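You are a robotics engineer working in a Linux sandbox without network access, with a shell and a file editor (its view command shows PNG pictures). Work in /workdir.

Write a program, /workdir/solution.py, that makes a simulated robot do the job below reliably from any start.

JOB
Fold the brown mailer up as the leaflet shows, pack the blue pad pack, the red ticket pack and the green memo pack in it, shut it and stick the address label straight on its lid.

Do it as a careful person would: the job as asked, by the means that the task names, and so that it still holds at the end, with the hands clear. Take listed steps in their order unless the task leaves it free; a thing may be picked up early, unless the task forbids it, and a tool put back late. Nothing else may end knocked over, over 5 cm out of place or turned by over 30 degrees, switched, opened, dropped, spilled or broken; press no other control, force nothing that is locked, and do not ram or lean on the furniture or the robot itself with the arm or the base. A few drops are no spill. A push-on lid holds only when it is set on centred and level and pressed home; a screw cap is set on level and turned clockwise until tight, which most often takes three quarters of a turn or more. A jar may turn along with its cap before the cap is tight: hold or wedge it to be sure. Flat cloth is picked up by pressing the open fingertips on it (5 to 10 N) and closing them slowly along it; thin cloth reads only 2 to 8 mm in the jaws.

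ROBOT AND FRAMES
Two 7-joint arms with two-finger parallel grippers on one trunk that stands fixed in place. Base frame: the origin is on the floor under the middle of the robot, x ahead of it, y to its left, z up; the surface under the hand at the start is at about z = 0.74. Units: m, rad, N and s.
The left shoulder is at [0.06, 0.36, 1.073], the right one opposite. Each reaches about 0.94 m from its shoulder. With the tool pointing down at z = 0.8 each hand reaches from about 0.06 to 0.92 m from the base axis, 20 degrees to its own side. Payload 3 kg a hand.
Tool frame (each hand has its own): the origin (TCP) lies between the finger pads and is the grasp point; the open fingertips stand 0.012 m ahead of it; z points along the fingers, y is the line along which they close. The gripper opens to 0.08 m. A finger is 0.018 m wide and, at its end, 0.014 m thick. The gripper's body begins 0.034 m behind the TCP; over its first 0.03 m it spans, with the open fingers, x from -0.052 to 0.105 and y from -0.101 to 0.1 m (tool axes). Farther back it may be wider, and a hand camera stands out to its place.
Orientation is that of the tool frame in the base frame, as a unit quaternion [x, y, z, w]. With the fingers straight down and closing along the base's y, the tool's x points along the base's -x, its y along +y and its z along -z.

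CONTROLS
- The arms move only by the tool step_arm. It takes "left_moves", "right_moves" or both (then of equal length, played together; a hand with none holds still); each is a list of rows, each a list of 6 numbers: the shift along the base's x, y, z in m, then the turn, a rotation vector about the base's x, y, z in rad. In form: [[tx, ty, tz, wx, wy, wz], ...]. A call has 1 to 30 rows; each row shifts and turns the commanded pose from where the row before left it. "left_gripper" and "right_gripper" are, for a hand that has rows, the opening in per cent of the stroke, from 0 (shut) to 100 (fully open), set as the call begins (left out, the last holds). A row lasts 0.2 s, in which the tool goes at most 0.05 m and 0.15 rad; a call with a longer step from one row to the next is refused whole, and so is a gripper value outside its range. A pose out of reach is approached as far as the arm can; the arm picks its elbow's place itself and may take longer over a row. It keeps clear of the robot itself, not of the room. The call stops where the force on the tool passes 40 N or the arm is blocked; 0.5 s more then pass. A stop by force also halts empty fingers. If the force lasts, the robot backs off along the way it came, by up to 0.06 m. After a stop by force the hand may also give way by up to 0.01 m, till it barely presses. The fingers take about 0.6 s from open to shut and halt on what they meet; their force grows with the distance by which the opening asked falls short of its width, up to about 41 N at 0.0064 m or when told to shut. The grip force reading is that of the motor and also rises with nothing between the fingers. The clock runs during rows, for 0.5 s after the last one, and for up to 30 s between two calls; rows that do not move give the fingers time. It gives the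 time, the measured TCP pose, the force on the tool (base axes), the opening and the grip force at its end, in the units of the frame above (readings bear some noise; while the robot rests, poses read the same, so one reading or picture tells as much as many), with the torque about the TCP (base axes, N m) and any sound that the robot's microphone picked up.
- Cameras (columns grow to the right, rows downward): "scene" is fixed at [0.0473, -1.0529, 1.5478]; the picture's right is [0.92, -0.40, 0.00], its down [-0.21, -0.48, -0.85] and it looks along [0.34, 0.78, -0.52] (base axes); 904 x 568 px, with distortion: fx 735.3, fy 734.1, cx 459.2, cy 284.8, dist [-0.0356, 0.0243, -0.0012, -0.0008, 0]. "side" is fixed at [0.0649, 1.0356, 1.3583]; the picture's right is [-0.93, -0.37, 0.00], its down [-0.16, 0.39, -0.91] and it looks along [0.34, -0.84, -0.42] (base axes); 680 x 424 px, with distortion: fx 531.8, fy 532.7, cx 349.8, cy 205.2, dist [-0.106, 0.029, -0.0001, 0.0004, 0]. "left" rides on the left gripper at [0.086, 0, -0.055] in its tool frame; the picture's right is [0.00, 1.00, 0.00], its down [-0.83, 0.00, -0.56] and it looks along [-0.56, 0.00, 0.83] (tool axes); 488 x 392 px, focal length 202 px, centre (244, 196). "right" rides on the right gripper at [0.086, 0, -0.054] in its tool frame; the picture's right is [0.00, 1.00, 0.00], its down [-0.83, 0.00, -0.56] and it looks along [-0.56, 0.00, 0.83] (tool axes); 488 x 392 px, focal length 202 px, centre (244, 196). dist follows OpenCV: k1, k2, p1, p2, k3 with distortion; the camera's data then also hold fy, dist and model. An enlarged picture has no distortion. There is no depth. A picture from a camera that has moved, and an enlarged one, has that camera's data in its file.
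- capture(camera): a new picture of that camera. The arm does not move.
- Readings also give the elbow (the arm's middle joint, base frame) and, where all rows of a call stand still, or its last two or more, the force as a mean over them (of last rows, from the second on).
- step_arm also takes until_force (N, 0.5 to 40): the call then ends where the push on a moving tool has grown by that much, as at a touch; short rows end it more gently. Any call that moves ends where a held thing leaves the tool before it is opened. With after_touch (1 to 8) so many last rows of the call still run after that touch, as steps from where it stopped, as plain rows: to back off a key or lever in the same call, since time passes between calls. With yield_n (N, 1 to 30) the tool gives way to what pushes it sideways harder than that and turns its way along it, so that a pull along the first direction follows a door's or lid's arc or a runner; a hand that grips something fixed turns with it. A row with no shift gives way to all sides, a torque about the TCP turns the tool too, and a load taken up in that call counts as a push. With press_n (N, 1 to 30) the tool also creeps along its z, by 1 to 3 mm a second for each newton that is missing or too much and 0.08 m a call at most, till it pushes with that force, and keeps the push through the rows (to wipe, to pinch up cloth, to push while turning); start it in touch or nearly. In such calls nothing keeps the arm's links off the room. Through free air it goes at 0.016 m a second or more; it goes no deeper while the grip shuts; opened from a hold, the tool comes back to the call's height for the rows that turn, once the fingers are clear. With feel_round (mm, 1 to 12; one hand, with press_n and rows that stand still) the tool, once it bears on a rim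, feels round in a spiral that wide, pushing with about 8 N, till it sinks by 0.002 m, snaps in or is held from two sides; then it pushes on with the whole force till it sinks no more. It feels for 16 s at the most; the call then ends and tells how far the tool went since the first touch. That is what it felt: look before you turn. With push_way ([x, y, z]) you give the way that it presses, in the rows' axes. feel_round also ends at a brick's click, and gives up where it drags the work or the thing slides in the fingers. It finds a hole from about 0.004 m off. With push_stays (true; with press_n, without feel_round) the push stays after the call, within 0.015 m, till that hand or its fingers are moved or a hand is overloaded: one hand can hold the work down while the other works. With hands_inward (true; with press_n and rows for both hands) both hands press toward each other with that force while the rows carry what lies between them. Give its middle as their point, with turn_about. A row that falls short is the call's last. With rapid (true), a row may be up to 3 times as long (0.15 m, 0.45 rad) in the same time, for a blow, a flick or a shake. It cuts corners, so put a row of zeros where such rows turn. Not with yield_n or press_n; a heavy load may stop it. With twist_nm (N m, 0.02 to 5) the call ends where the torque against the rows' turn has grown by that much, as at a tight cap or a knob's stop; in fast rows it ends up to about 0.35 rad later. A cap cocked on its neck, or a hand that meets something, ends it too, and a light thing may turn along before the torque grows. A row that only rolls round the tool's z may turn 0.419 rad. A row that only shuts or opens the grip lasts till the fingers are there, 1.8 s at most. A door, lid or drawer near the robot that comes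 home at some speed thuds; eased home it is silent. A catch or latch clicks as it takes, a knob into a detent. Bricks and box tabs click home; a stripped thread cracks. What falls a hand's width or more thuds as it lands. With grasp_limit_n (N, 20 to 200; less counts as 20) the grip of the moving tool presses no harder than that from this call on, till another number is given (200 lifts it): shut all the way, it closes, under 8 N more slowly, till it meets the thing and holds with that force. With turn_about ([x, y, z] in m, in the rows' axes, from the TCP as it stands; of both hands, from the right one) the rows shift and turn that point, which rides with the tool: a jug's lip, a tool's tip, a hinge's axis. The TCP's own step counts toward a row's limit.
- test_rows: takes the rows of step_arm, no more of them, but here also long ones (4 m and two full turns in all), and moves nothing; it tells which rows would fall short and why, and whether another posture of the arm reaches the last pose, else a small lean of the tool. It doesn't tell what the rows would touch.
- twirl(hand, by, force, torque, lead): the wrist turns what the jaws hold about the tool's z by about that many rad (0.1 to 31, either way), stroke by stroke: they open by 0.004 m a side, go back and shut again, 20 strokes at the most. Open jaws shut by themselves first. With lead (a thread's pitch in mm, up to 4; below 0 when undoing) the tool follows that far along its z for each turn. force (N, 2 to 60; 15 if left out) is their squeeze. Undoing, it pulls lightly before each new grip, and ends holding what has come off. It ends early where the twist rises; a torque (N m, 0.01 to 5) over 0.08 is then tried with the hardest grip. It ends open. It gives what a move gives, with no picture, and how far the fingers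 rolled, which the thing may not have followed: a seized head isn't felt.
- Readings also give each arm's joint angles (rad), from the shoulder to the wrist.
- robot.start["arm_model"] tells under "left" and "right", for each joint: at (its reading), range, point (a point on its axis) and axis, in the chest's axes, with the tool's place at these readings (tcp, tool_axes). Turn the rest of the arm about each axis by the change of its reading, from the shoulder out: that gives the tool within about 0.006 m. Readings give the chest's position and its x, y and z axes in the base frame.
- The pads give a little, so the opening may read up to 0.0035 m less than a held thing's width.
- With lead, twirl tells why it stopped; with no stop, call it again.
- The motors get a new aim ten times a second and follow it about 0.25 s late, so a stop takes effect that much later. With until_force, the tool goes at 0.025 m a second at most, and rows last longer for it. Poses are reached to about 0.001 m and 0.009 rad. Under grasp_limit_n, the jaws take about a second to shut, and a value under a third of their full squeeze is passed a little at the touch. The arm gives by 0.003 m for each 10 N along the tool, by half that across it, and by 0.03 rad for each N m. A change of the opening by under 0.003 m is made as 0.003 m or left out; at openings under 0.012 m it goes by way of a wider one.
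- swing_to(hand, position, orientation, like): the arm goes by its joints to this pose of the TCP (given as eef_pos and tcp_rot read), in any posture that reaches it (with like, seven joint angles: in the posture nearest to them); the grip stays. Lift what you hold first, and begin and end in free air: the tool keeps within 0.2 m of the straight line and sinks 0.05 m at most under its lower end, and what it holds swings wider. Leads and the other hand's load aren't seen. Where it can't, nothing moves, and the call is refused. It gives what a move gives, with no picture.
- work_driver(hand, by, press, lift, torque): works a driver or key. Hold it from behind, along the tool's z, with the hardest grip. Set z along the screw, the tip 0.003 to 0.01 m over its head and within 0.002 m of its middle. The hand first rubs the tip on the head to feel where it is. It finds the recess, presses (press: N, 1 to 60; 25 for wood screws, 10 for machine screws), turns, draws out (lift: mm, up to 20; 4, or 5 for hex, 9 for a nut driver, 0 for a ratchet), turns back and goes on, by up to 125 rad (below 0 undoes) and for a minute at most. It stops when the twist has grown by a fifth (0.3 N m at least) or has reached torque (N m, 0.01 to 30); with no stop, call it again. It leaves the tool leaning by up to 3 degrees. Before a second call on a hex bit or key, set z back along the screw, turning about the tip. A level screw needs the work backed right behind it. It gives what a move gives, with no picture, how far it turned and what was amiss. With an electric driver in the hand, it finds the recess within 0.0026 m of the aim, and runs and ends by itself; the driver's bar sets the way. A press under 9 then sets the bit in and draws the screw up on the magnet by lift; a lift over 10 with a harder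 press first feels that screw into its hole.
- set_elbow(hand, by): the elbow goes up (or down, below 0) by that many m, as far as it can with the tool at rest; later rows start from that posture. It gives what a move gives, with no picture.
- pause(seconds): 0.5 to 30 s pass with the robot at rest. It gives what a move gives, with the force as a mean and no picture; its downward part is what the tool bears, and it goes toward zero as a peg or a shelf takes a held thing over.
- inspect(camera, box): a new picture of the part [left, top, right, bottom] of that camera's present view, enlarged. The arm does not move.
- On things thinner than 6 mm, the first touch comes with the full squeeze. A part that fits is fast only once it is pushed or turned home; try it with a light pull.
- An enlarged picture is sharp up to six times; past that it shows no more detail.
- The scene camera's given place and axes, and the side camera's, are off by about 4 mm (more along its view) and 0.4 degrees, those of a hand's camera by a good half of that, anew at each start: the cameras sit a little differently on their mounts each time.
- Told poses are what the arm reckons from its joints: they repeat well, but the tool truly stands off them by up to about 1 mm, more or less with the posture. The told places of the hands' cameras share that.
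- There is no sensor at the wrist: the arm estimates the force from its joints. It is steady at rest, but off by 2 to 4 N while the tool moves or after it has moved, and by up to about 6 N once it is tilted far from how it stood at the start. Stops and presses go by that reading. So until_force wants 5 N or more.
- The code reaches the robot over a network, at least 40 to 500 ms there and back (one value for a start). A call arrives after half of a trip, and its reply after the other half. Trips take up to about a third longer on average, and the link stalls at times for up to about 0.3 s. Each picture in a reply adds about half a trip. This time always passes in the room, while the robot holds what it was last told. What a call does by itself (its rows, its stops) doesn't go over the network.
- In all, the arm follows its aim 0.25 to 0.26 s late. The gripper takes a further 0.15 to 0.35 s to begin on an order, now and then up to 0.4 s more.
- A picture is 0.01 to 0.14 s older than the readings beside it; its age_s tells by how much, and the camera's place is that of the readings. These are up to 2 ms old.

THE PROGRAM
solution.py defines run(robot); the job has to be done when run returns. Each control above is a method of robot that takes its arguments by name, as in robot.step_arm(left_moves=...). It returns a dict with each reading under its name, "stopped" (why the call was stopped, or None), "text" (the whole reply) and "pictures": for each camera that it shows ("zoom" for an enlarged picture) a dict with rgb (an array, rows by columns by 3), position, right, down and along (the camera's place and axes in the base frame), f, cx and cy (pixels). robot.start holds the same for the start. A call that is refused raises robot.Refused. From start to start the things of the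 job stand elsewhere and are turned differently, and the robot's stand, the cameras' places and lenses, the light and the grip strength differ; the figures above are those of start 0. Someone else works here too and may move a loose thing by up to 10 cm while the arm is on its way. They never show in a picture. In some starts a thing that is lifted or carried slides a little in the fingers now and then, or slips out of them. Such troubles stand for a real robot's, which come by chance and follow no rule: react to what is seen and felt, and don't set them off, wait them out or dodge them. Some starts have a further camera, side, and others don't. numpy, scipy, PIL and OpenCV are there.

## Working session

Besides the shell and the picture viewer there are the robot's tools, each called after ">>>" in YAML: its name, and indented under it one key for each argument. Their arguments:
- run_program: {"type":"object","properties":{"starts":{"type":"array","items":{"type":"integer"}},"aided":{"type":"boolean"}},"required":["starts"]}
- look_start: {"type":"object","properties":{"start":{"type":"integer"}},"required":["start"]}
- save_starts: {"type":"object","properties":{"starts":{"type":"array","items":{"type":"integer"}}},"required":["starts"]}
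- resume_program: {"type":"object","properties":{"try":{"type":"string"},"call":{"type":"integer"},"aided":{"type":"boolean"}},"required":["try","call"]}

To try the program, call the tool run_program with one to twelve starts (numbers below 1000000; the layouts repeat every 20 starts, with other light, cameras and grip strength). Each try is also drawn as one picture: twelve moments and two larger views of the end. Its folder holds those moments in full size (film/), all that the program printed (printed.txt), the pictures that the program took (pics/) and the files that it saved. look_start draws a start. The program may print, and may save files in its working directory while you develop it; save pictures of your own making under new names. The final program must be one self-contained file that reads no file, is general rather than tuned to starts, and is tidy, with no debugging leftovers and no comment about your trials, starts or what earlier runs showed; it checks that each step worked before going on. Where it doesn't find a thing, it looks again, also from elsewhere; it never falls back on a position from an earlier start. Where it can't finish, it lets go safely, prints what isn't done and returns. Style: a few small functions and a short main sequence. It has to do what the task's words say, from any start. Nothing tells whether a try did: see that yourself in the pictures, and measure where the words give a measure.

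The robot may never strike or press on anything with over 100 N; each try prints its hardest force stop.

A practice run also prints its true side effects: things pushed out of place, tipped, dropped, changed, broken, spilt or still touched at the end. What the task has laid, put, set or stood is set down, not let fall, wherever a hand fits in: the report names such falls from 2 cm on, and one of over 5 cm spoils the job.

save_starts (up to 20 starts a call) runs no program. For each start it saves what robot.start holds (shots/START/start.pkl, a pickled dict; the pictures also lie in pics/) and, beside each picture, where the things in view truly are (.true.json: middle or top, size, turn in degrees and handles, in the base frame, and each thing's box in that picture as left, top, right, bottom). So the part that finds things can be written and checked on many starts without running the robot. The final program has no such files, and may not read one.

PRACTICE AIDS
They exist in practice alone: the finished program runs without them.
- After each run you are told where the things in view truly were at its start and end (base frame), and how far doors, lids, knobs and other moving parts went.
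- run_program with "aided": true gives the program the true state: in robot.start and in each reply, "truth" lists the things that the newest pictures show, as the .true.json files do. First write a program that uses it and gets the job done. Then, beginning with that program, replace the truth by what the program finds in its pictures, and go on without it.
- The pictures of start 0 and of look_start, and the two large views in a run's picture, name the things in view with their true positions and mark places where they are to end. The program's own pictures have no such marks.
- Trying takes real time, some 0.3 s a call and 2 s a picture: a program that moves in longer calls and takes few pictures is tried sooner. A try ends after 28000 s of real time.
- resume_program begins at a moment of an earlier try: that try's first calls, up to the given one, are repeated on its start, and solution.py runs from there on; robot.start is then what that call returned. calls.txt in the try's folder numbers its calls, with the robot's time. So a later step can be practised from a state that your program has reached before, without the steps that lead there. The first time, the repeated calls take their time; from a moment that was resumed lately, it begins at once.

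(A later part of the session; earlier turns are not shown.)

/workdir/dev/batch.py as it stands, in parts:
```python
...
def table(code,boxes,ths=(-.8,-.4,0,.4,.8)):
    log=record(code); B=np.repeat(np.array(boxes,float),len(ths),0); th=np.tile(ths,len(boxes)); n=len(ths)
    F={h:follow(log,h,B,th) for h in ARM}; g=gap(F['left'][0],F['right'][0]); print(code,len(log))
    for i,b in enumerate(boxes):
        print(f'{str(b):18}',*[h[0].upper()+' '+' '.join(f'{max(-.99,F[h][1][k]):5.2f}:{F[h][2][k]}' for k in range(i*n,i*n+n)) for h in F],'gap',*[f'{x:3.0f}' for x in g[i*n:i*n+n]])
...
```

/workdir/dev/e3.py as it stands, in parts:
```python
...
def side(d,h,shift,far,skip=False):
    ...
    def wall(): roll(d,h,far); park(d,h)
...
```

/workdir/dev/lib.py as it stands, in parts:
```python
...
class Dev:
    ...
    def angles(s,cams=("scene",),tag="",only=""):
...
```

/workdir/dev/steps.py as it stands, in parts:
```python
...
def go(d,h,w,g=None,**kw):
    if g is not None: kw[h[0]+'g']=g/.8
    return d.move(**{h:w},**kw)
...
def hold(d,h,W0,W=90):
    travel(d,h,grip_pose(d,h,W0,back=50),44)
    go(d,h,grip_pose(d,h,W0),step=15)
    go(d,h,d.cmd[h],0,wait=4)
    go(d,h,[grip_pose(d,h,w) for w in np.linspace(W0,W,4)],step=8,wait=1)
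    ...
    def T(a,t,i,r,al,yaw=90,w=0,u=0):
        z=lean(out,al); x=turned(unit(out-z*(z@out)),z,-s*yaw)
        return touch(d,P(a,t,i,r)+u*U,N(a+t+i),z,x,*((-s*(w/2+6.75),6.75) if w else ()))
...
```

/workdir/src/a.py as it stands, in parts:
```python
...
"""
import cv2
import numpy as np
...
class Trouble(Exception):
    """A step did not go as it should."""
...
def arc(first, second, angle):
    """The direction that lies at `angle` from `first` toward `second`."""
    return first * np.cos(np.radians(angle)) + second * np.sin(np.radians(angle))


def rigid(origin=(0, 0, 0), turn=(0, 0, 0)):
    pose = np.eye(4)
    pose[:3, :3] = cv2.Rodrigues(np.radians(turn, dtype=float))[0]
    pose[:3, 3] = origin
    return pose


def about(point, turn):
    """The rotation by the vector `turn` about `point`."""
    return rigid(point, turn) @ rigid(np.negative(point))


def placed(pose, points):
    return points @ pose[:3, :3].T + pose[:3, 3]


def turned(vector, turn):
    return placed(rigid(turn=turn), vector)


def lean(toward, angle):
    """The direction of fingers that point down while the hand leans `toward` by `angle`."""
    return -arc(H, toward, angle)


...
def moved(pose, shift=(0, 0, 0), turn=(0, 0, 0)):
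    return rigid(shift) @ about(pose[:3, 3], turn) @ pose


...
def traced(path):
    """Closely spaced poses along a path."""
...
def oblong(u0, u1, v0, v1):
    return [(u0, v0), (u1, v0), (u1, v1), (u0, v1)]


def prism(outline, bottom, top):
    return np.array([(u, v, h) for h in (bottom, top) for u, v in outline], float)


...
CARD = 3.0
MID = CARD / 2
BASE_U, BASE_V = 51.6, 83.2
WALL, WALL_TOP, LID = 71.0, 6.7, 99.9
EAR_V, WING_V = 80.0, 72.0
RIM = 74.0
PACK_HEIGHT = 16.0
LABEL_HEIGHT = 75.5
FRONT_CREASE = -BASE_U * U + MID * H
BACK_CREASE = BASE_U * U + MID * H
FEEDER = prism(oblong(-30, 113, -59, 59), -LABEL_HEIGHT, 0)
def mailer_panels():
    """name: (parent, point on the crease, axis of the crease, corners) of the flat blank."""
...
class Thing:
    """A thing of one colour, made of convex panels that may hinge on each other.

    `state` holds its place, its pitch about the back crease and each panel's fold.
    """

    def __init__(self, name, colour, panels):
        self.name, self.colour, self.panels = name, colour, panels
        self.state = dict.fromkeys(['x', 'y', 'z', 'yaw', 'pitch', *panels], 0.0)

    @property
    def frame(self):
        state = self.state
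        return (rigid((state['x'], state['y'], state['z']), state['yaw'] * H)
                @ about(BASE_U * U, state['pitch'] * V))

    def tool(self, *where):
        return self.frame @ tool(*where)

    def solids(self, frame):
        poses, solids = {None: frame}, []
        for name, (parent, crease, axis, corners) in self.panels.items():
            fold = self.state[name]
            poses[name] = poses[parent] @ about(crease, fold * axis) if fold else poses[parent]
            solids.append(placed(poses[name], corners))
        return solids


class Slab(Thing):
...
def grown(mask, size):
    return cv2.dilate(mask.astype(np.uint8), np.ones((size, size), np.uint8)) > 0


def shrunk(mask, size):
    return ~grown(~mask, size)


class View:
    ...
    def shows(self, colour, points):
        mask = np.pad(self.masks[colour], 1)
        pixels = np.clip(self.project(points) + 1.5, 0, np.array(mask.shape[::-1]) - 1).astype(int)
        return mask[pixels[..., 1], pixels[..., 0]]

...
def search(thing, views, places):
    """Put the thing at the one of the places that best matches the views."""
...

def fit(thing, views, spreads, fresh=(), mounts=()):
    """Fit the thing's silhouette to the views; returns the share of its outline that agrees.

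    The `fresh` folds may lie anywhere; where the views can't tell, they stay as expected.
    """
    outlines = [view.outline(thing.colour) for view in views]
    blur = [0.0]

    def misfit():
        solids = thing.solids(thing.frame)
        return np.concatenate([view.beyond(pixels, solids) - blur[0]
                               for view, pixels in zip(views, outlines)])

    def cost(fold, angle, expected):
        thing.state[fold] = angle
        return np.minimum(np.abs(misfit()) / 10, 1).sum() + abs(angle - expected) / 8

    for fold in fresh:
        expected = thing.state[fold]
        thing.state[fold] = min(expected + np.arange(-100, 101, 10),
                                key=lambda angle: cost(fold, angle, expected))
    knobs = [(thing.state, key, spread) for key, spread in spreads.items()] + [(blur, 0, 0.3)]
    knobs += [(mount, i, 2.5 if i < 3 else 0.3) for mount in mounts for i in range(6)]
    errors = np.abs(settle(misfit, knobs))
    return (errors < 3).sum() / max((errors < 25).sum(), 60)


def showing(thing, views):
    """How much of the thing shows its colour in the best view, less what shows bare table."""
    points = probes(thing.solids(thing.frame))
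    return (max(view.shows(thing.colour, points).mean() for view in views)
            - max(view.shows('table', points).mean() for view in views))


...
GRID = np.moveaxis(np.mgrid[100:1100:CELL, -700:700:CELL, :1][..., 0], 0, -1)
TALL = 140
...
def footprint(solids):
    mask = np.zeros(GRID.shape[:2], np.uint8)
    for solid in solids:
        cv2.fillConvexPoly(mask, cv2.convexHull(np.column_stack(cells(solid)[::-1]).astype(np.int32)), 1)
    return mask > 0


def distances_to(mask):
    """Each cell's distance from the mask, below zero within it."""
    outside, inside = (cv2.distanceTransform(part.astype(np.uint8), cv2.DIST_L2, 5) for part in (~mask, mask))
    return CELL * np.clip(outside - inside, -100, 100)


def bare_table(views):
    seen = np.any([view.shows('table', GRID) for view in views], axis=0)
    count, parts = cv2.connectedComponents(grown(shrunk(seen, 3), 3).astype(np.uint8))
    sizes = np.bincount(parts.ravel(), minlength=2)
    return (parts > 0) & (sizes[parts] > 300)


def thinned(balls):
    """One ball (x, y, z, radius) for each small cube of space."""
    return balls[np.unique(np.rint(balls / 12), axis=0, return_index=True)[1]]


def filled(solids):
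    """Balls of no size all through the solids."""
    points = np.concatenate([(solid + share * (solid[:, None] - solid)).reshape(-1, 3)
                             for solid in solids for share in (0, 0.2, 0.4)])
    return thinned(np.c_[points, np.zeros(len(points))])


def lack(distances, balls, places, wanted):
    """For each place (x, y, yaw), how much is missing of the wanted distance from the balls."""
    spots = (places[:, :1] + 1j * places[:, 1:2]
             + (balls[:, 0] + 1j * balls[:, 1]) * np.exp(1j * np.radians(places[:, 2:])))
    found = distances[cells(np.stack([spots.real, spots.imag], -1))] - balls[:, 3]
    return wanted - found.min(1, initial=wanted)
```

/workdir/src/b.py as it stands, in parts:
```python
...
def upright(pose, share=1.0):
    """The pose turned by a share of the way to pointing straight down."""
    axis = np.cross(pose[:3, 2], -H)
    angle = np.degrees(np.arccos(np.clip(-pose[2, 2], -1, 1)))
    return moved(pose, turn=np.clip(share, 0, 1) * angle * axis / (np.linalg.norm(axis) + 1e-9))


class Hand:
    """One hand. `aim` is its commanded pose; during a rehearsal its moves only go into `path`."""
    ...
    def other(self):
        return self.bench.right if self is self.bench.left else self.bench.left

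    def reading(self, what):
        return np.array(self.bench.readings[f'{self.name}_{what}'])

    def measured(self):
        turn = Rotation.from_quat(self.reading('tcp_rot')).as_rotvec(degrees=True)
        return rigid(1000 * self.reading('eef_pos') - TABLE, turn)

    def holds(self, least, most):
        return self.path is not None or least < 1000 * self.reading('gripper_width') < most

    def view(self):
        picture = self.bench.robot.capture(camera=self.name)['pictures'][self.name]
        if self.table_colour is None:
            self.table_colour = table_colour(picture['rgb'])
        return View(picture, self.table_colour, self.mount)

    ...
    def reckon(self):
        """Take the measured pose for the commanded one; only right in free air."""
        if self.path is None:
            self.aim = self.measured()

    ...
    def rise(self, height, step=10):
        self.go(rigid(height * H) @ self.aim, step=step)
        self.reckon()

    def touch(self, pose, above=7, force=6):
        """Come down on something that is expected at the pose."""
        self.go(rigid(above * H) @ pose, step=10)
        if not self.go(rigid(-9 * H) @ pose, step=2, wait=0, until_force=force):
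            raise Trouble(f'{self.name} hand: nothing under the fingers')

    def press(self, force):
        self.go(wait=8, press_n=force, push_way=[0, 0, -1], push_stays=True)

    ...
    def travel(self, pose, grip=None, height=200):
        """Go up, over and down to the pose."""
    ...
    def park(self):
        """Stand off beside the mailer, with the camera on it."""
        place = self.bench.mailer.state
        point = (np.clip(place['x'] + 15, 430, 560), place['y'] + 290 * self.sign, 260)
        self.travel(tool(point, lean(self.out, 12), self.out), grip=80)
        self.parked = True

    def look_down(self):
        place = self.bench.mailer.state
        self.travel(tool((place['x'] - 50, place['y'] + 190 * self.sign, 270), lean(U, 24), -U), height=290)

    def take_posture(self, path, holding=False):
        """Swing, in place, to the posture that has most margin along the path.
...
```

```bash
cd /workdir; python - <<'E'
s=open('/workdir/src/a.py').read()
s=s.replace('''    `state` holds its place, its pitch about the back crease and each panel's fold.
''','''    `state` holds its place, its pitch about the back crease and each panel's fold;
    `slack` tells how far these may drift between two looks.
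''')
s=s.replace('''*panels], 0.0)
''','''*panels], 0.0)
        self.slack = {'x': 10, 'y': 10, 'yaw': 5}
        self.fresh = []
''')
s=s.replace('''    def tool(self, *where):''','''    @property
    def place(self):
        return np.array([self.state[key] for key in ('x', 'y', 'yaw')])

    def expect(self, fold, angle):
        """Note a fold that is being made, for the next look to measure."""
        self.state[fold], self.slack[fold] = angle, 3
        self.fresh = [*self.fresh, fold]

    def fix(self, fold, angle):
        self.state[fold] = angle
        self.slack.pop(fold, None)

    def tool(self, *where):''')
s=s.replace("def fit(thing, views, spreads, fresh=(), mounts=()):","def fit(thing, views, mounts=()):")
s=s.replace("The `fresh` folds may","Fresh folds may").replace("for fold in fresh:","for fold in thing.fresh:")
s=s.replace("    knobs = [(thing.state, key, spread) for key, spread in spreads.items()] + [(blur, 0, 0.3)]\n","    spreads = {**thing.slack, **dict.fromkeys(thing.fresh, 12)}\n    knobs = [(thing.state, key, spread) for key, spread in spreads.items()] + [(blur, 0, 0.3)]\n")
s=s.replace('''def lack(distances, balls, places, wanted):
    """For each place (x, y, yaw), how much is missing of the wanted distance from the balls."""
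''','''def lack(distances, balls, top, places, wanted):
    """For each place (x, y, yaw), how much the balls that reach below `top` lack of the wanted distance."""
    balls = thinned(balls[balls[:, 2] - balls[:, 3] < top] * (1, 1, 0, 1))
''')
open('/workdir/src/a.py','w').write(s)
E
cat > src/c.py <<'E'


class Bench:
    """The robot, the table and what is known of the things on it."""

    def __init__(self, robot):
        self.robot, self.readings, self.clicks = robot, robot.start, 0
        self.hands = self.right, self.left = Hand(self, 'right', -1), Hand(self, 'left', 1)
        self.mailer = Thing('brown mailer', 'brown', mailer_panels())
        self.mailer.state['x'] = 450
        self.packs = [Slab('blue pad pack', 'blue', 120, 52, PACK_HEIGHT),
                      Slab('red ticket pack', 'red', 100, 50, PACK_HEIGHT),
                      Slab('green memo pack', 'green', 85, 55, PACK_HEIGHT)]
        self.label = Slab('address label', 'white', 60, 80, 0.2)
        self.label.state['z'] = LABEL_HEIGHT
        self.table = self.clutter = None

    @property
    def rehearsing(self):
        return self.left.path is not None

    def call(self, control, **arguments):
        try:
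            self.readings = getattr(self.robot, control)(**arguments)
        except self.robot.Refused as refusal:
            raise Trouble(f'{control} refused: {refusal}')
        self.clicks += 'click' in self.readings['text']
        return self.readings

    def check(self, condition, complaint):
        if not (condition or self.rehearsing):
            raise Trouble(complaint)

    def rehearse(self, action):
        """The path along which the action would take each hand."""
        actors = [*self.hands, self.mailer, self.label, *self.packs]
        saved = [{key: copy(value) if isinstance(value, dict) else value for key, value in vars(actor).items()}
                 for actor in actors]
        for hand in self.hands:
            hand.path = [hand.aim]
        action()
        paths = {hand: hand.path for hand in self.hands}
        for actor, attributes in zip(actors, saved):
            vars(actor).update(attributes)
        return paths

    def recognise(self, thing, views):
        """Fit the thing where it is expected, else wherever on the table it shows."""
        expected = dict(thing.state)
        for anywhere in (False, True):
            if anywhere:
                search(thing, views, GRID[::2, ::2][self.table[::2, ::2]])
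            if fit(thing, views) > 0.6 and showing(thing, views) > 0.3:
                thing.fresh = []
                return True
            thing.state.update(expected)
        return False

    def locate(self, *things):
        """Look at the things, from more places if need be; True if the first is about where it was."""
        if self.rehearsing:
            return True
        before = things[0].place
        views = [hand.view() for hand in self.hands]
        missing = [thing for thing in things if not self.recognise(thing, views)]
        if missing:
            for hand in self.hands:
                if hand.parked:
                    hand.look_down()
                    views.append(hand.view())
                    hand.park()
        for thing in missing:
            self.check(self.recognise(thing, views), f'cannot find the {thing.name}')
        return np.abs(things[0].place - before).max() < 4

    def survey(self):
        """Find the table and the things, and learn from the flat blank how the cameras sit."""
        views = []
        for hand in self.hands:
            hand.look_down()
            views.append(hand.view())
        self.table = footprint([GRID[bare_table(views)]])
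        search(self.mailer, views, GRID[::2, ::2][self.table[::2, ::2]])
        for hand in self.hands:
            hand.park()
            views.append(hand.view())
        agreement = fit(self.mailer, views, [hand.mount for hand in self.hands])
        self.check(agreement > 0.7, f'cannot find the {self.mailer.name}')
        bare = bare_table(views)
        self.table = footprint([GRID[bare]])
        for thing in (*self.packs, self.label):
            if not self.recognise(thing, views):
                self.locate(thing)
        known = footprint([solid for thing in (self.mailer, *self.packs) for solid in thing.solids(thing.frame)])
        known = grown(known, 7) | grown(footprint([placed(self.label.frame, FEEDER)]), 15)
        self.clutter = grown(shrunk(shrunk(self.table, 5) & ~bare & ~known, 5), 5)

    def best_place(self, action, liked, places, pack_room=0, keep_off=()):
        """The one of the places (x, y, yaw) for the mailer, near the liked one, with room for the action."""
        box = self.mailer
        own = filled(box.solids(np.eye(4)))
        poses = np.linalg.inv(box.frame) @ [pose for path in self.rehearse(action).values() for pose in traced(path)]
        hands = np.concatenate([np.c_[placed(pose, HAND_BALLS[:, :3]), HAND_BALLS[:, 3]] for pose in poses])
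        to_packs = distances_to(footprint([pack.solids(pack.frame)[0] for pack in self.packs]))
        to_feeder = distances_to(footprint([placed(self.label.frame, FEEDER)]))
        cost = (((places - liked) / (50, 70, 15)) ** 2).sum(1)
        for distances, top, weight in ((to_packs, PACK_HEIGHT + 5, 0.02), (to_feeder, LABEL_HEIGHT + 12, 0.1),
                                       (distances_to(self.clutter), TALL, 0.05)):
            cost += weight * lack(distances, np.r_[own, hands], top, places, 15) ** 2
            for share in (0.3, 0.6):
                cost += weight * lack(distances, own, top, box.place + share * (places - box.place), 0) ** 2
        cost += lack(distances_to(self.table), hands, -3, places, 8) ** 2
        if box.state['front']:
            cost += lack(distances_to(~self.table), own[np.abs(own[:, 1]) < 200], CARD, places, 12) ** 2
        if pack_room:
            cost += 0.02 * lack(to_packs, own, np.inf, places, pack_room) ** 2
        if len(keep_off):
            cost += 0.05 * lack(distances_to(footprint(keep_off)), own, np.inf, places, 0) ** 2
        return dict(zip(('x', 'y', 'yaw'), places[cost.argmin()]))

    def let_go(self):
        """Open the hands and take them clear, the one that is farther out first."""
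        for hand in sorted(self.hands, key=lambda hand: -hand.aim[2, 3]):
            try:
                if not hand.parked:
                    hand.aim = hand.measured()
                    hand.grip(max(40, 1000 * hand.reading('gripper_width')))
                    hand.rise(60)
                    hand.park()
            except Trouble as trouble:
                print(trouble)
        self.mailer.state['pitch'] = 0.0


def perform(hand, action, holding=False):
    """Do the action, after the parked hand has taken the best posture for it."""
    if not hand.bench.rehearsing:
        hand.take_posture(hand.bench.rehearse(action)[hand], holding)
    action()


def approach(hand, thing, pose, grip, height=200):
    """Go to `pose()` beside a loose thing, and follow it if it has been moved meanwhile."""
    for _ in range(4):
        hand.travel(pose(), grip, height)
        if hand.bench.locate(thing):
            return
    raise Trouble(f'the {thing.name} does not stay in place')


# ------------------------------------------------ holding and moving the mailer

def pin(hand, box, point, toward, tilt, x, force=28, grip=72):
    """Press the fingertips on a flat panel, with the hand leaning out of the way."""
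    def pose():
        return box.tool(point + CARD * H, lean(toward, tilt), x, (9 * np.sign(toward @ x), 0, 12))

    approach(hand, box, lambda: rigid(30 * H) @ pose(), grip)
    hand.touch(pose())
    hand.press(force)


def unpin(hand):
    hand.rise(40)
    hand.park()


def drag(hand, box, place, top):
    """Shift the mailer under pressing fingertips."""
    approach(hand, box, lambda: box.tool((10, 0, top + 25), -H, -U), 72)
    hand.touch(box.tool((10, 0, top), -H, -U))
    shift = (place['x'] - box.state['x'], place['y'] - box.state['y'], 0)
    hand.go(rigid(shift) @ hand.aim, step=4, press_n=8, push_way=[0, 0, -1])
    box.state.update(place)
    unpin(hand)
    hand.bench.locate(box)


def front_grip(hand, box, fold, back=0):
    grip = tool(FRONT_CREASE + 58 * hand.out + (52 + back) * H, lean(hand.out, 20), hand.out)
    return box.frame @ about(FRONT_CREASE, (fold - 90) * V) @ grip


def hold_front(hand, box):
    """Pinch the front wall and stand it upright."""
    approach(hand, box, lambda: front_grip(hand, box, box.state['front'], 50), 44)
    hand.go(front_grip(hand, box, box.state['front']), step=15)
    hand.grip(0)
    hand.bench.check(hand.holds(0.5, 6), 'missed the front wall')
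    hand.go(*[front_grip(hand, box, fold) for fold in np.linspace(box.state['front'], 90, 4)], step=8)
    box.state['front'] = 90


def release_front(hand, box):
    hand.grip(50)
    hand.go(front_grip(hand, box, 85, 60), step=20)


def side_grip(hand, box, back=0):
    fingers = lean(-U, 24)
    return box.tool(-33 * U + 79 * hand.out + 58 * H - back * fingers, fingers, -U)


def hold_side(hand, box):
    approach(hand, box, lambda: side_grip(hand, box, 60), 40, height=270)
    hand.go(side_grip(hand, box), step=15)
    hand.grip(0)
    hand.bench.check(hand.holds(4, 14), 'missed the side wall')


def release_side(hand, box):
    hand.grip(40)
    hand.go(side_grip(hand, box, 70), step=20)


def pin_rim(hand, box):
    """Press on the outer edge of a side wall, which leaves the inside and the lid's way free."""
    def pose():
        return box.tool(-8 * U + 80 * hand.out + 77.7 * H, lean(hand.out, 38), hand.out, (-9, 0, 12))

    approach(hand, box, lambda: moved(pose(), box.frame[:3, :3] @ (30 * hand.out + 12 * H)), 0)
    hand.touch(pose())
    hand.press(22)


def carry(hand, box, step=12, **goal):
    """Bring the held mailer to a new place, pitch or fold of its front wall."""
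    def front_wall():
        return box.frame @ about(FRONT_CREASE, box.state['front'] * V)

    grip, start, poses = np.linalg.inv(front_wall()) @ hand.aim, dict(box.state), []
    for share in np.linspace(0, 1, 9)[1:]:
        box.state.update({key: start[key] + share * (end - start[key]) for key, end in goal.items()})
        poses.append(front_wall() @ grip)
    hand.go(*poses, step=step)
    hand.bench.check(hand.holds(0.5, 14), f'the {box.name} slipped out of the fingers')


# -------------------------------------------------------------------- folding

def on_panel(crease, flat, fold, reach, off=MID):
    """A point `reach` along a panel that is folded up from `flat`, and `off` behind its middle."""
    return crease + reach * arc(flat, H, fold) + off * arc(flat, H, fold - 90)


def resting(point, normal, z, x, y=0, half=13.5):
    """The tool pose whose fingertip, centred on the tool's `y`, rests on a plane through the point."""
    axes = tool(point, z, x)[:3, :3]
    return tool(point + normal * (np.abs(normal @ axes) @ (9, half, 0)), z, x, (0, y, 12))


def fold_front_wall(hand, box):
    """Lift the overhanging wall from below and bend it well past upright."""
    def at(fold, reach, tilt=20, depth=12):
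        point = on_panel(FRONT_CREASE + 35 * hand.out, -U, fold, reach)
        return box.tool(point, lean(-U, tilt), -U, (-9, 0, depth))

    hand.travel(at(20, 90, 14, 2), 0)
    hand.go(at(0, 84, 14, 2), at(0, 76, 14, 2), step=10)
    hand.go(*[at(fold, 69, 14 + fold / 4, 2) for fold in (0, *range(4, 40, 5))], step=4)
    hand.go(*[at(fold, 68, 24, 2) for fold in range(45, 76, 6)], step=8)
    hand.go(*[at(fold, 58) for fold in (*range(85, 136, 10), 143)], step=6, wait=50)
    hand.go(*[at(fold, 60) for fold in (130, 110, 90, 70)], at(55, 70), at(65, 130, 10), step=20)


def break_back_crease(holder, box):
    """Swing the base up against the pinned back wall, which leaves the lid standing off the table."""
    hand, front = holder.other, box.state['front']
    pin(hand, box, 100 * U + 28 * hand.out, U, 36, -U, force=20)
    carry(holder, box, step=15, pitch=64, front=front - 40)
    carry(holder, box, step=15, pitch=20, front=front - 12)
    hand.go(moved(hand.aim, 60 * hand.out + 200 * H), step=20)
    hand.reckon()
    carry(holder, box, step=15, pitch=0, front=front)


def under_tuck(hand, box, fold, v=67.5):
    point = on_panel(BACK_CREASE + v * hand.out, U, fold, 190, 17)
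    return box.tool(point, lean(hand.out, 55), -hand.out, (0, 0, -3))


def reach_under_tuck(hand, box):
    hand.travel(under_tuck(hand, box, 20, 100), 0, height=150)
    hand.go(*[under_tuck(hand, box, fold) for fold in (20, 32, 38)], step=15)


def sweep_back_wall(hand, box):
    """With a finger under the tuck's side edge, take the lid and the back wall over."""
    hand.go(*[under_tuck(hand, box, fold) for fold in (44, 52, *range(60, 131, 10), 136, 142)], step=20, wait=50)
    hand.go(*[under_tuck(hand, box, fold) for fold in (130, 115, 100, 85, 70)], under_tuck(hand, box, 68, 190))


def crease_back_wall(hand, box):
    """Push on the back wall itself, so that it stays upright."""
    def at(fold):
        point = on_panel(BACK_CREASE + 35 * hand.out, U, fold, 60)
        return box.frame @ resting(point, arc(U, H, fold - 90), lean(U, np.clip(130 - fold, 5, 50)), U)

    def behind(shift):
        return moved(at(66), box.frame[:3, :3] @ shift)

    hand.travel(behind(40 * (U + H)), 0, height=290)
    hand.go(*map(at, (66, 78, 90, 100, 110)), step=8)
    hand.go(*map(at, (120, 128, 134, 140, 144, 148)), step=4, wait=50)
    hand.go(*map(at, (135, 120, 105, 90, 75, 66)), behind(40 * (U + H)),
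            behind(80 * U + 50 * hand.out + 150 * H), step=20)


def nudge_back_wall(hand, box):
    """Tip the standing lid forward: the back ears pass the side wall's top only from an upright back wall."""
    def at(fold, reach=215):
        return box.tool(on_panel(BACK_CREASE + 45 * hand.out, U, fold, reach, 10.5), -H, -U)

    hand.travel(at(55), 0, height=270)
    hand.go(*map(at, (65, 75, 85, 100)), step=15, wait=4)
    hand.go(*map(at, (85, 75, 70)), at(70, 260), step=20)


def fold_front_ear(hand, box):
    def at(fold, reach=36):
        behind = arc(-U, hand.out, fold)
        point = -BASE_U * U + EAR_V * hand.out + 38 * H + reach * arc(hand.out, U, fold)
        point += behind * (MID + np.abs(behind) @ (9, 6.75, 0))
        return box.tool(point, -H, -U, (0, -42.75 * hand.sign, 12))

    hand.travel(at(-15), 72)
    hand.go(*map(at, (*range(0, 136, 15), 145, 152)), step=8, wait=25)
    hand.go(*map(at, (130, 110, 90, 70)), at(70, 100), step=20)


def fold_back_ear(hand, box):
    """Hook the ear from behind with one finger, the hand leaning clear of the standing lid."""
    def at(fold, tilt, height=42, du=0, dv=0):
        behind = arc(U, hand.out, fold)
        thick = 9 / np.cos(np.radians(tilt)) + max(0, 60 - height) * np.tan(np.radians(tilt)) * (fold < 90)
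        point = (BASE_U + du) * U + (EAR_V + dv) * hand.out + height * H + 38 * arc(hand.out, -U, fold)
        point += behind * (MID + np.abs(behind) @ (thick, 6.75, 0))
        x = arc(-U, -H, tilt)
        fingers = turned(lean(-U, tilt), x * hand.sign * 18 * np.clip(1.5 - fold / 60, 0.3, 1))
        return box.tool(point, fingers, x, (0, -42.75 * hand.sign, 12))

    hand.travel(at(0, 40, 70, -25, 20), 72)
    hand.go(at(0, 40, 49, -10, 20), at(0, 40, 49, 20, 20), at(0, 40, 49, 20), step=10)
    hand.go(at(0, 40, 48), at(15, 40, 47), at(30, 38, 45), at(45, 36, 44), at(60, 33), at(75, 28),
            at(90, 25, 40, 2), at(105, 25, 38, 4), at(120, 25, 38, 7), at(135, 28, 38, 10),
            at(145, 30, 38, 13), at(153, 30, 38, 16), step=8, wait=25)
    hand.go(*[at(fold, 25, 40, 5) for fold in (130, 110, 90, 75)], at(75, 20, 100, -20), step=20)


def on_side(hand, outer, top, inner, reach):
    """A point on the outside of the inner wall, for these three folds of the side."""
    crease = (BASE_V * hand.out + MID * H + WALL * arc(hand.out, H, outer)
              + WALL_TOP * arc(hand.out, H, outer + top))
    return on_panel(crease, hand.out, outer + top + inner, reach)


def raise_side(hand, box):
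    """The holder tips the mailer to let a finger under the side, which then stands it up and bends it in."""
    holder, out = hand.other, hand.out

    def under(point, tilt, depth):
        return box.tool(point + 25 * U, lean(out, tilt), out, (-9, 0, depth))

    def against(folds, reach, tilt, yaw=90, u=0, opened=False):
        fingers = lean(out, tilt)
        x = turned(arc(out, -H, tilt), -hand.sign * yaw * fingers)
        finger = (-38.75 * hand.sign, 6.75) if opened else ()
        return box.frame @ resting(on_side(hand, *folds, reach) + u * U, arc(out, H, sum(folds) - 90),
                                   fingers, x, *finger)

    level, far = holder.aim, BASE_V if box.state[f'{holder.name} top'] > 45 else 230
    tip = about(-far * out, hand.sign * np.degrees(28 / (230 + far)) * U)
    hand.travel(under(on_side(hand, 0, 0, 0, 90) + 28 * H, 20, -6), 0)
    holder.go(box.frame @ tip @ np.linalg.inv(box.frame) @ level, step=6, wait=2)
    hand.go(under(on_side(hand, 0, 0, 0, 68) + 28 * H, 20, -6), under(on_side(hand, 7, 7, 6, 67), 24, -6), step=6)
    holder.go(level, step=4)
    hand.go(*[under(on_side(hand, outer, 7, 6, 67), 30, -6) for outer in range(12, 37, 6)],
            *[under(on_side(hand, outer, 7, 6, 67), 19 + 0.3 * outer, 0) for outer in range(42, 61, 6)], step=10)
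    hand.go(against((70, 7, 6), 54, 28, 0, 20),
            *[against((76, 7, 6), 52, 25, yaw) for yaw in (20, 40, 60, 75, 90)], step=10)
    hand.go(against((76, 7, 6), 52, 25, opened=True), wait=0)
    hand.grip(64)
    hand.go(*[against((outer, top, 9), 50, 25, opened=True)
              for outer, top in ((84, 8), (90, 12), (90, 30), (90, 45), (90, 58))],
            *[against((90, top, 10), 46, 20, u=7, opened=True) for top in (70, 82, 92)], step=8)
    for top, inner, tilt in ((105, 12, 12), (108, 25, 5), (108, 38, -3)):
        point = on_side(hand, 90, top, inner, 40)
        opening = (85 - point @ out) / np.cos(np.radians(tilt))
        hand.go(box.tool(point + 7 * U, lean(out, tilt), -U, (0, -hand.sign * opening / 2, 12)), step=6)
        hand.grip(opening)


def lock_side(hand, box):
    """Squeeze the inner wall down between the fingers and press its tab into the slot."""
    def astride(tilt, opening, height, depth):
        point = 7 * U + 85 * hand.out + height * H
        return box.tool(point, lean(hand.out, tilt), -U, (0, hand.sign * opening / 2, depth))

    clicks = hand.bench.clicks
    hand.go(astride(-13, 34, 50, -6), step=6)
    for opening, grip in ((28, 28), (22, 22), (19, 0)):
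        hand.go(astride(-13, opening, 50, -6), grip=grip, step=2, wait=3)
    hand.go(astride(0, 10, 30, 12), step=6, wait=2)
    hand.go(wait=20, press_n=30)
    hand.rise(12)
    hand.grip(40)
    hand.go(box.tool(80 * hand.out + 130 * H, -H, -U))
    hand.bench.check(hand.bench.clicks > clicks, f'the {hand.name} side wall did not lock')


def on_lid(back, reach, off=0):
    """A point `reach` up the lid, which leans back by `back`, and `off` its middle toward the inside."""
    return 52.6 * U + 72.4 * H + reach * arc(H, U, back) + off * arc(-U, H, back)


def on_tuck(back, tuck_back, reach, off=0):
    return on_lid(back, LID) + reach * arc(H, U, tuck_back) + off * arc(-U, H, tuck_back)


def fold_wing(hand, box):
    """Sweep the wing in with one finger; the lid gives way backward as it goes."""
    def at(fold, back, side_tilt=0, tilt=-10, height=52, reach=48):
        behind = arc(U, hand.out, fold)
        point = on_lid(back, height) + WING_V * hand.out
        across = reach * arc(hand.out, -U, fold) + behind * (MID + np.abs(behind) @ (9, 6.75, 0))
        x = arc(-U, H, tilt)
        fingers = turned(lean(U, tilt), x * hand.sign * side_tilt)
        return box.tool(point + turned(across, back * V), fingers, x, (0, -42.75 * hand.sign, 12))

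    hand.travel(at(-12, 12, 25, 18, 45, 100), 72, height=270)
    hand.go(at(-20, 15, 25, 18, 40, 52), step=15)
    hand.go(at(0, 0, 25, 16, 40), at(10, -5, 25, 14, 40), at(22, -5, 25, 12, 40), at(35, -3, 25, 8, 40),
            at(50, 0, 25, 0, 42), at(65, 3, 25, -6, 44), at(80, 6, 25, -10, 46), at(95, 9, 22, -10, 48),
            at(110, 12, 12, -10, 50), at(125, 16, 4), at(140, 21), at(150, 26), step=8, wait=8)
    hand.go(at(140, 17), at(120, 10, 6, -8), at(100, 8, 15, -5), at(75, 8, 25, 0), at(70, 8, 25, 0, 52, 100), step=20)


def open_lid(hand, box):
    """Take the tuck and lay the lid back, clear of the packs' way; the upright tuck is folded by that."""
    def at(back, tuck_back, reach=46):
        return box.tool(on_tuck(back, tuck_back, reach) + 25 * hand.out, lean(U, tuck_back), hand.out)

    start = 90 - box.state['back'] - box.state['lid']
    hand.travel(at(start, start - box.state['tuck'], 80), 60, height=270)
    hand.go(at(start, start - box.state['tuck']), step=15)
    hand.grip(0)
    hand.bench.check(hand.holds(0.5, 6), 'missed the tuck')
    hand.go(*[at(back, -back / 10) for back in (*range(10, 91, 10), 97, 104)], step=12, wait=4)
    hand.go(*[at(back, 2 - back / 10) for back in (95, 85, 75, 65)], step=15)
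    hand.grip(60)
    hand.go(at(65, -4, 110), step=20)


def lower_lid(hand, box):
    """Push the lid forward from behind, so that the wings go in."""
    def at(back, reach=84):
        point = on_lid(back, reach, -MID) + 35 * hand.out
        return box.tool(point, lean(U, np.clip(back / 3, 0, 16)), -U, (9, 0, 12))

    hand.travel(box.tool(182 * U + 35 * hand.out + 100 * H, -H, -U), 0, height=230)
    hand.go(*map(at, range(80, -77, -12)), step=15, wait=3)
    hand.go(*map(at, (-60, -45, -30, -15)), at(-10, 125), step=15)


def tuck_in(hand, box):
    """With one finger on the lid and one on the tuck, steer the tuck behind the front wall and shut the lid."""
    def at(point, tilt, y=-29):
        return box.tool(point + 15 * hand.out, lean(-U, tilt), hand.out, (0, hand.sign * y, 12))

    def bent(lid, tuck, tilt):
        return at(on_tuck(-lid, -lid - tuck, 43, -MID), tilt)

    hand.travel(bent(10, 50, 0), 58, height=240)
    hand.go(bent(24, 58, 0), bent(34, 62, 4), bent(40, 68, 8), bent(43, 80, 14), bent(45, 92, 18),
            bent(47, 104, 18), bent(50, 115, 18), bent(55, 116, 18), bent(60, 115, 18), step=8)
    hand.go(at(-42 * U + 80 * H, 12), at(-47 * U + 80 * H, 6), at(-54 * U + 79 * H, 0), step=4, turn=3)
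    hand.go(at(4 * U + 79 * H, 0, 40), grip=80, step=6, wait=3)
    hand.go(at(4 * U + 72 * H, 0, 40), step=2, wait=4)
    hand.rise(40)


# ------------------------------------------------------------- packs and label

def pack_grip(hand, pack, height):
    """Fingertips at `height` across the pack's middle."""
    along = U * np.sign(pack.frame[:3, 0] @ hand.out + 1e-6)
    return pack.tool(height * H, -H, along)


def fetch(hand, pack):
    approach(hand, pack, lambda: pack_grip(hand, pack, 45), pack.width + 14, height=230)
    hand.go(pack_grip(hand, pack, PACK_GRIP), step=8)
    hand.go(grip=0, wait=7, grasp_limit_n=20)
    hand.go(pack_grip(hand, pack, 60), step=10)
    hand.bench.check(hand.holds(pack.width - 6, pack.width + 3), f'missed the {pack.name}')


def stow(hand, box, pack, floor):
    """Lower the held pack to `floor`, or as far as the fingers fit between the walls."""
    def at(height):
        return box.tool(height * H, -H, hand.out)

    hand.travel(at(110))
    hand.bench.check(hand.holds(pack.width - 6, pack.width + 3), f'the {pack.name} slipped out of the fingers')
    hand.go(at(88), step=12)
    hand.go(at(max(floor + PACK_GRIP + 1, 29)), step=5, until_force=18)
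    hand.bench.check(hand.aim[2, 3] < floor + 50, f'the {pack.name} does not go in')
    hand.grip(pack.width + 8)
    hand.go(at(130), step=12)
    pack.state.update(x=box.state['x'], y=box.state['y'], yaw=box.state['yaw'] + 90, z=floor)


def corner_grip(frame, point, pitch=28, roll=0):
    """The label's front right corner between the fingers, with the root of that tab at `point`."""
    fingers = turned(lean(-U, 90 - pitch), -roll * U)
    return frame @ tool(np.array(point) - 9 * fingers, fingers, turned(-V, -roll * U))


def peel(hand, label):
    """Peel the label from a corner; pulled by its middle it would lift the feeder."""
    approach(hand, label, lambda: corner_grip(label.frame, (-35, -31, 20)), 24, height=170)
    hand.go(corner_grip(label.frame, (-10, -31, 0)), step=6, wait=2)
    hand.go(grip=0, wait=7, grasp_limit_n=200)
    way = ((-31, 3, 10), (-30, 6, 20), (-28, 11, 28), (-25, 18, 30), (-22, 28, 30), (-19, 40, 30), (-17, 80, 30))
    hand.go(*[corner_grip(label.frame, (-10, v, up), roll=roll) for v, up, roll in way], step=3, turn=4.5)
    hand.go(corner_grip(label.frame, (-20, -17, 100)), step=15)


def lay_label(hand, spot):
    """Lower the held label until it lies on the spot."""
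    hand.go(corner_grip(spot, (-5.3, -31, 100)), step=20)
    hand.reckon()
    hand.go(corner_grip(spot, (-5.3, -31, 24)), step=12, wait=2)
    hand.go(corner_grip(spot, (-5.3, -31, 18)), corner_grip(spot, (-7.7, -31, 8.5)),
            corner_grip(spot, (-9, -31, 4), 45), corner_grip(spot, (-10, -31, 0), 65), step=2, turn=4.5, wait=2)


def tack_label(hand, spot):
    """Dab the label's free part down and keep a finger on it."""
    def at(u, v, up=0):
        return spot @ tool((u, v, up), lean(hand.out, 30), hand.out, (9, 0, 12))

    hand.travel(at(18, 50, 36), 0, height=170)
    for u, v in ((18, 32), (18, 16)):
        hand.touch(at(u, v), force=7)
        hand.rise(10)
    hand.touch(at(5, 28), force=7)
    hand.press(10)


def leave_label(hand, spot):
    hand.grip(8)
    hand.go(*[corner_grip(spot, (u, -31, up), 65) for u, up in ((-14, 5), (-20, 14), (-35, 46))], step=3)


def smooth_label(hand, spot):
    hand.travel(spot @ tool(45 * H, -H, -U))
    for opening in (50, 19, 0):
        hand.grip(opening)
        for u in (20, 0, -20):
            hand.touch(spot @ tool(u * U, -H, -U), above=10, force=7)
            hand.rise(14)
E
cat > src/d.py <<'E'


# --------------------------------------------------------------------- stages

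PLACES = np.mgrid[330:620:12, -200:201:12, -30:31:10].reshape(3, -1).T.astype(float)
LIKED = {'back': (460, 0, 0), 'left': (460, -20, 0), 'right': (460, 20, 0), 'wing': (460, 0, 0),
         'pack': (460, -40, 0), 'label': (480, -20, 0)}


def shifts(box):
    """The places that the mailer can be dragged to."""
    return box.place + np.mgrid[-150:151:4, -150:151:10, :1].reshape(3, -1).T


def crease(hand, stroke, fold, least, most):
    """Make a fold with the stroke, unless it is there already, and see that it stays within these angles."""
    bench, box = hand.bench, hand.bench.mailer
    if least <= box.state[fold] <= most and not bench.rehearsing:
        return
    try:
        perform(hand, lambda: (stroke(hand, box), hand.park()))
    finally:
        box.expect(fold, (least + most) / 2)
    bench.locate(box)
    bench.check(least <= box.state[fold] <= most, f'the fold "{fold}" stands at {box.state[fold]:.0f} degrees')


def while_held(holder, hold, work, liked, **needs):
    """Take hold of the mailer, slide it to where there is room for the work, and do that."""
    bench, box = holder.bench, holder.bench.mailer
    bench.locate(box, bench.label, *bench.packs)
    place = bench.best_place(lambda: (hold(holder, box), work()), liked, PLACES, **needs)

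    def action():
        hold(holder, box)
        carry(holder, box, **place)
        holder.other.park()
        bench.locate(box)
        work()

    perform(holder, action, holding=True)


def raise_front_wall(bench):
    box = bench.mailer
    hand = bench.right if box.state['yaw'] < 0 else bench.left
    holder = hand.other

    def work():
        pin(holder, box, 45 * U + 15 * holder.out, U, 36, -U)
        hand.park()
        bench.locate(box)
        crease(hand, fold_front_wall, 'front', 68, 96)
        unpin(holder)

    bench.locate(box, bench.label, *bench.packs)
    place = bench.best_place(work, (460, box.state['y'] / 2, box.state['yaw']), shifts(box))
    perform(holder, lambda: drag(holder, box, place, CARD))
    perform(holder, work, holding=True)


def raise_back_wall(bench):
    box, hand, holder = bench.mailer, bench.left, bench.right

    def pin_side():
        release_front(holder, box)
        pin(holder, box, 180 * holder.out, holder.out, 24, holder.out, grip=50)

    def start():
        break_back_crease(holder, box)
        box.expect('back', 25)
        reach_under_tuck(hand, box)
        box.expect('back', 38)
        pin_side()
        box.expect('back', 79)
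        sweep_back_wall(hand, box)
        hand.park()

    def work():
        if box.state['back'] < 60:
            perform(hand, start)
            bench.locate(box)
            bench.check(box.state['back'] > 60, 'the back wall did not come up')
        else:
            pin_side()
        box.state['back'] = min(box.state['back'], 78)
        crease(hand, crease_back_wall, 'back', 79, 93)
        unpin(holder)

    while_held(holder, hold_front, work, LIKED['back'])


def close_side(bench, hand):
    """Turn both ears in and roll the side wall over them."""
    box, holder = bench.mailer, hand.other
    first = box.state[f'{holder.name} top'] < 45

    def back_ear(hand, box):
        carry(holder, box, pitch=20)
        fold_back_ear(hand, box)
        hand.park()
        carry(holder, box, pitch=0)

    def roll():
        raise_side(hand, box)
        if not first:
            release_front(holder, box)
            holder.park()
        lock_side(hand, box)
        hand.park()

    def work():
        crease(hand, back_ear, f'{hand.name} back ear', 65, 105)
        crease(hand, fold_front_ear, f'{hand.name} front ear', 65, 105)
        if first:
            perform(hand, lambda: (nudge_back_wall(hand, box), hand.park()))
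        perform(hand, roll)
        if first:
            release_front(holder, box)
            holder.park()

    while_held(holder, hold_front, work, LIKED[hand.name])
    for fold, angle in (('front ear', 90), ('back ear', 90), ('outer', 90), ('top', 84), ('inner', 96)):
        box.fix(f'{hand.name} {fold}', angle)
    box.state.update(front=89, back=89)
    box.slack.update(lid=3, tuck=4)


def fold_lid_flaps(bench, hand):
    """Fold the hand's wing in; after the second wing, lay the lid back."""
    box, holder = bench.mailer, hand.other

    def lay_back(hand, box):
        open_lid(hand, box)
        box.expect('tuck', 60)

    def work():
        crease(hand, fold_wing, f'{hand.name} wing', 84, 110)
        if box.state[f'{holder.name} wing'] > 45:
            crease(hand, lay_back, 'lid', -75, -39)
        release_side(holder, box)
        holder.park()

    while_held(holder, hold_side, work, LIKED['wing'])


def pack_up(bench):
    box, hand, holder = bench.mailer, bench.left, bench.right

    def set_down():
        release_front(hand, box)
        hand.park()
        if bench.rehearsing:
            pin_rim(holder, box)
            lower_lid(hand, box)

    while_held(hand, hold_front, set_down, LIKED['pack'], pack_room=85)
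    perform(holder, lambda: pin_rim(holder, box), holding=True)
    while bench.packs:
        pack, floor = bench.packs[0], CARD + PACK_HEIGHT * (3 - len(bench.packs))
        bench.locate(box, pack)
        perform(hand, lambda: (fetch(hand, pack), stow(hand, box, pack, floor)))
        bench.check(showing(pack, [hand.view()]) > 0.3, f'the {pack.name} is not in the mailer')
        bench.packs.pop(0)
        hand.park()
    unpin(holder)


def shut_lid(bench):
    box, hand, holder = bench.mailer, bench.left, bench.right
    bench.locate(box)
    perform(holder, lambda: pin_rim(holder, box), holding=True)
    bench.locate(box)
    crease(hand, lower_lid, 'lid', 5, 51)

    def shut(hand, box):
        tuck_in(hand, box)
        box.fix('tuck', 90)

    crease(hand, shut, 'lid', 86, 96)
    unpin(holder)


def stick_label(bench):
    box, label, hand, helper = bench.mailer, bench.label, bench.right, bench.left

    def spot():
        return box.frame @ rigid(RIM * H - 20 * V)

    def bring():
        peel(hand, label)
        lay_label(hand, spot())

    bench.locate(box, label)
    apron = placed(label.frame, prism(oblong(-200, 0, -150, 60), 0, 0))
    place = bench.best_place(lambda: lay_label(hand, spot()), (*LIKED['label'][:2], box.state['yaw']), shifts(box), keep_off=[apron])
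    perform(helper, lambda: drag(helper, box, place, RIM))
    perform(hand, bring)
    perform(helper, lambda: tack_label(helper, spot()))
    leave_label(hand, spot())
    hand.park()
    helper.rise(40)
    smooth_label(helper, spot())
    helper.park()


STAGES = [
    ('find the things', Bench.survey),
    ('raise the front wall', raise_front_wall),
    ('raise the back wall', raise_back_wall),
    ('close the left side', lambda bench: close_side(bench, bench.left)),
    ('close the right side', lambda bench: close_side(bench, bench.right)),
    ('fold the right wing', lambda bench: fold_lid_flaps(bench, bench.right)),
    ('fold the left wing and the tuck', lambda bench: fold_lid_flaps(bench, bench.left)),
    ('put the packs in', pack_up),
    ('shut the lid', shut_lid),
    ('stick the label on', stick_label),
]


def succeeds(bench, name, stage):
    """Try a stage up to three times; each try takes up what is left of it."""
    for _ in range(3):
        try:
            stage(bench)
            return True
        except Trouble as trouble:
            print(f'{name}: {trouble}')
            bench.let_go()
    return False


def run(robot):
    bench = Bench(robot)
    for index, (name, stage) in enumerate(STAGES):
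        if not succeeds(bench, name, stage):
            print('not done:', '; '.join(name for name, _ in STAGES[index:]))
            return
    print('done')
E
sed -i 's/^import cv2$/from copy import copy\n\nimport cv2/; s/^PACK_HEIGHT = 16.0/PACK_HEIGHT, PACK_GRIP = 16.0, 8.0/' src/a.py; cat src/[abcd].py > job.py; python -c "import job"; wc job.py
```

```text
 1420  7266 60109 job.py
```

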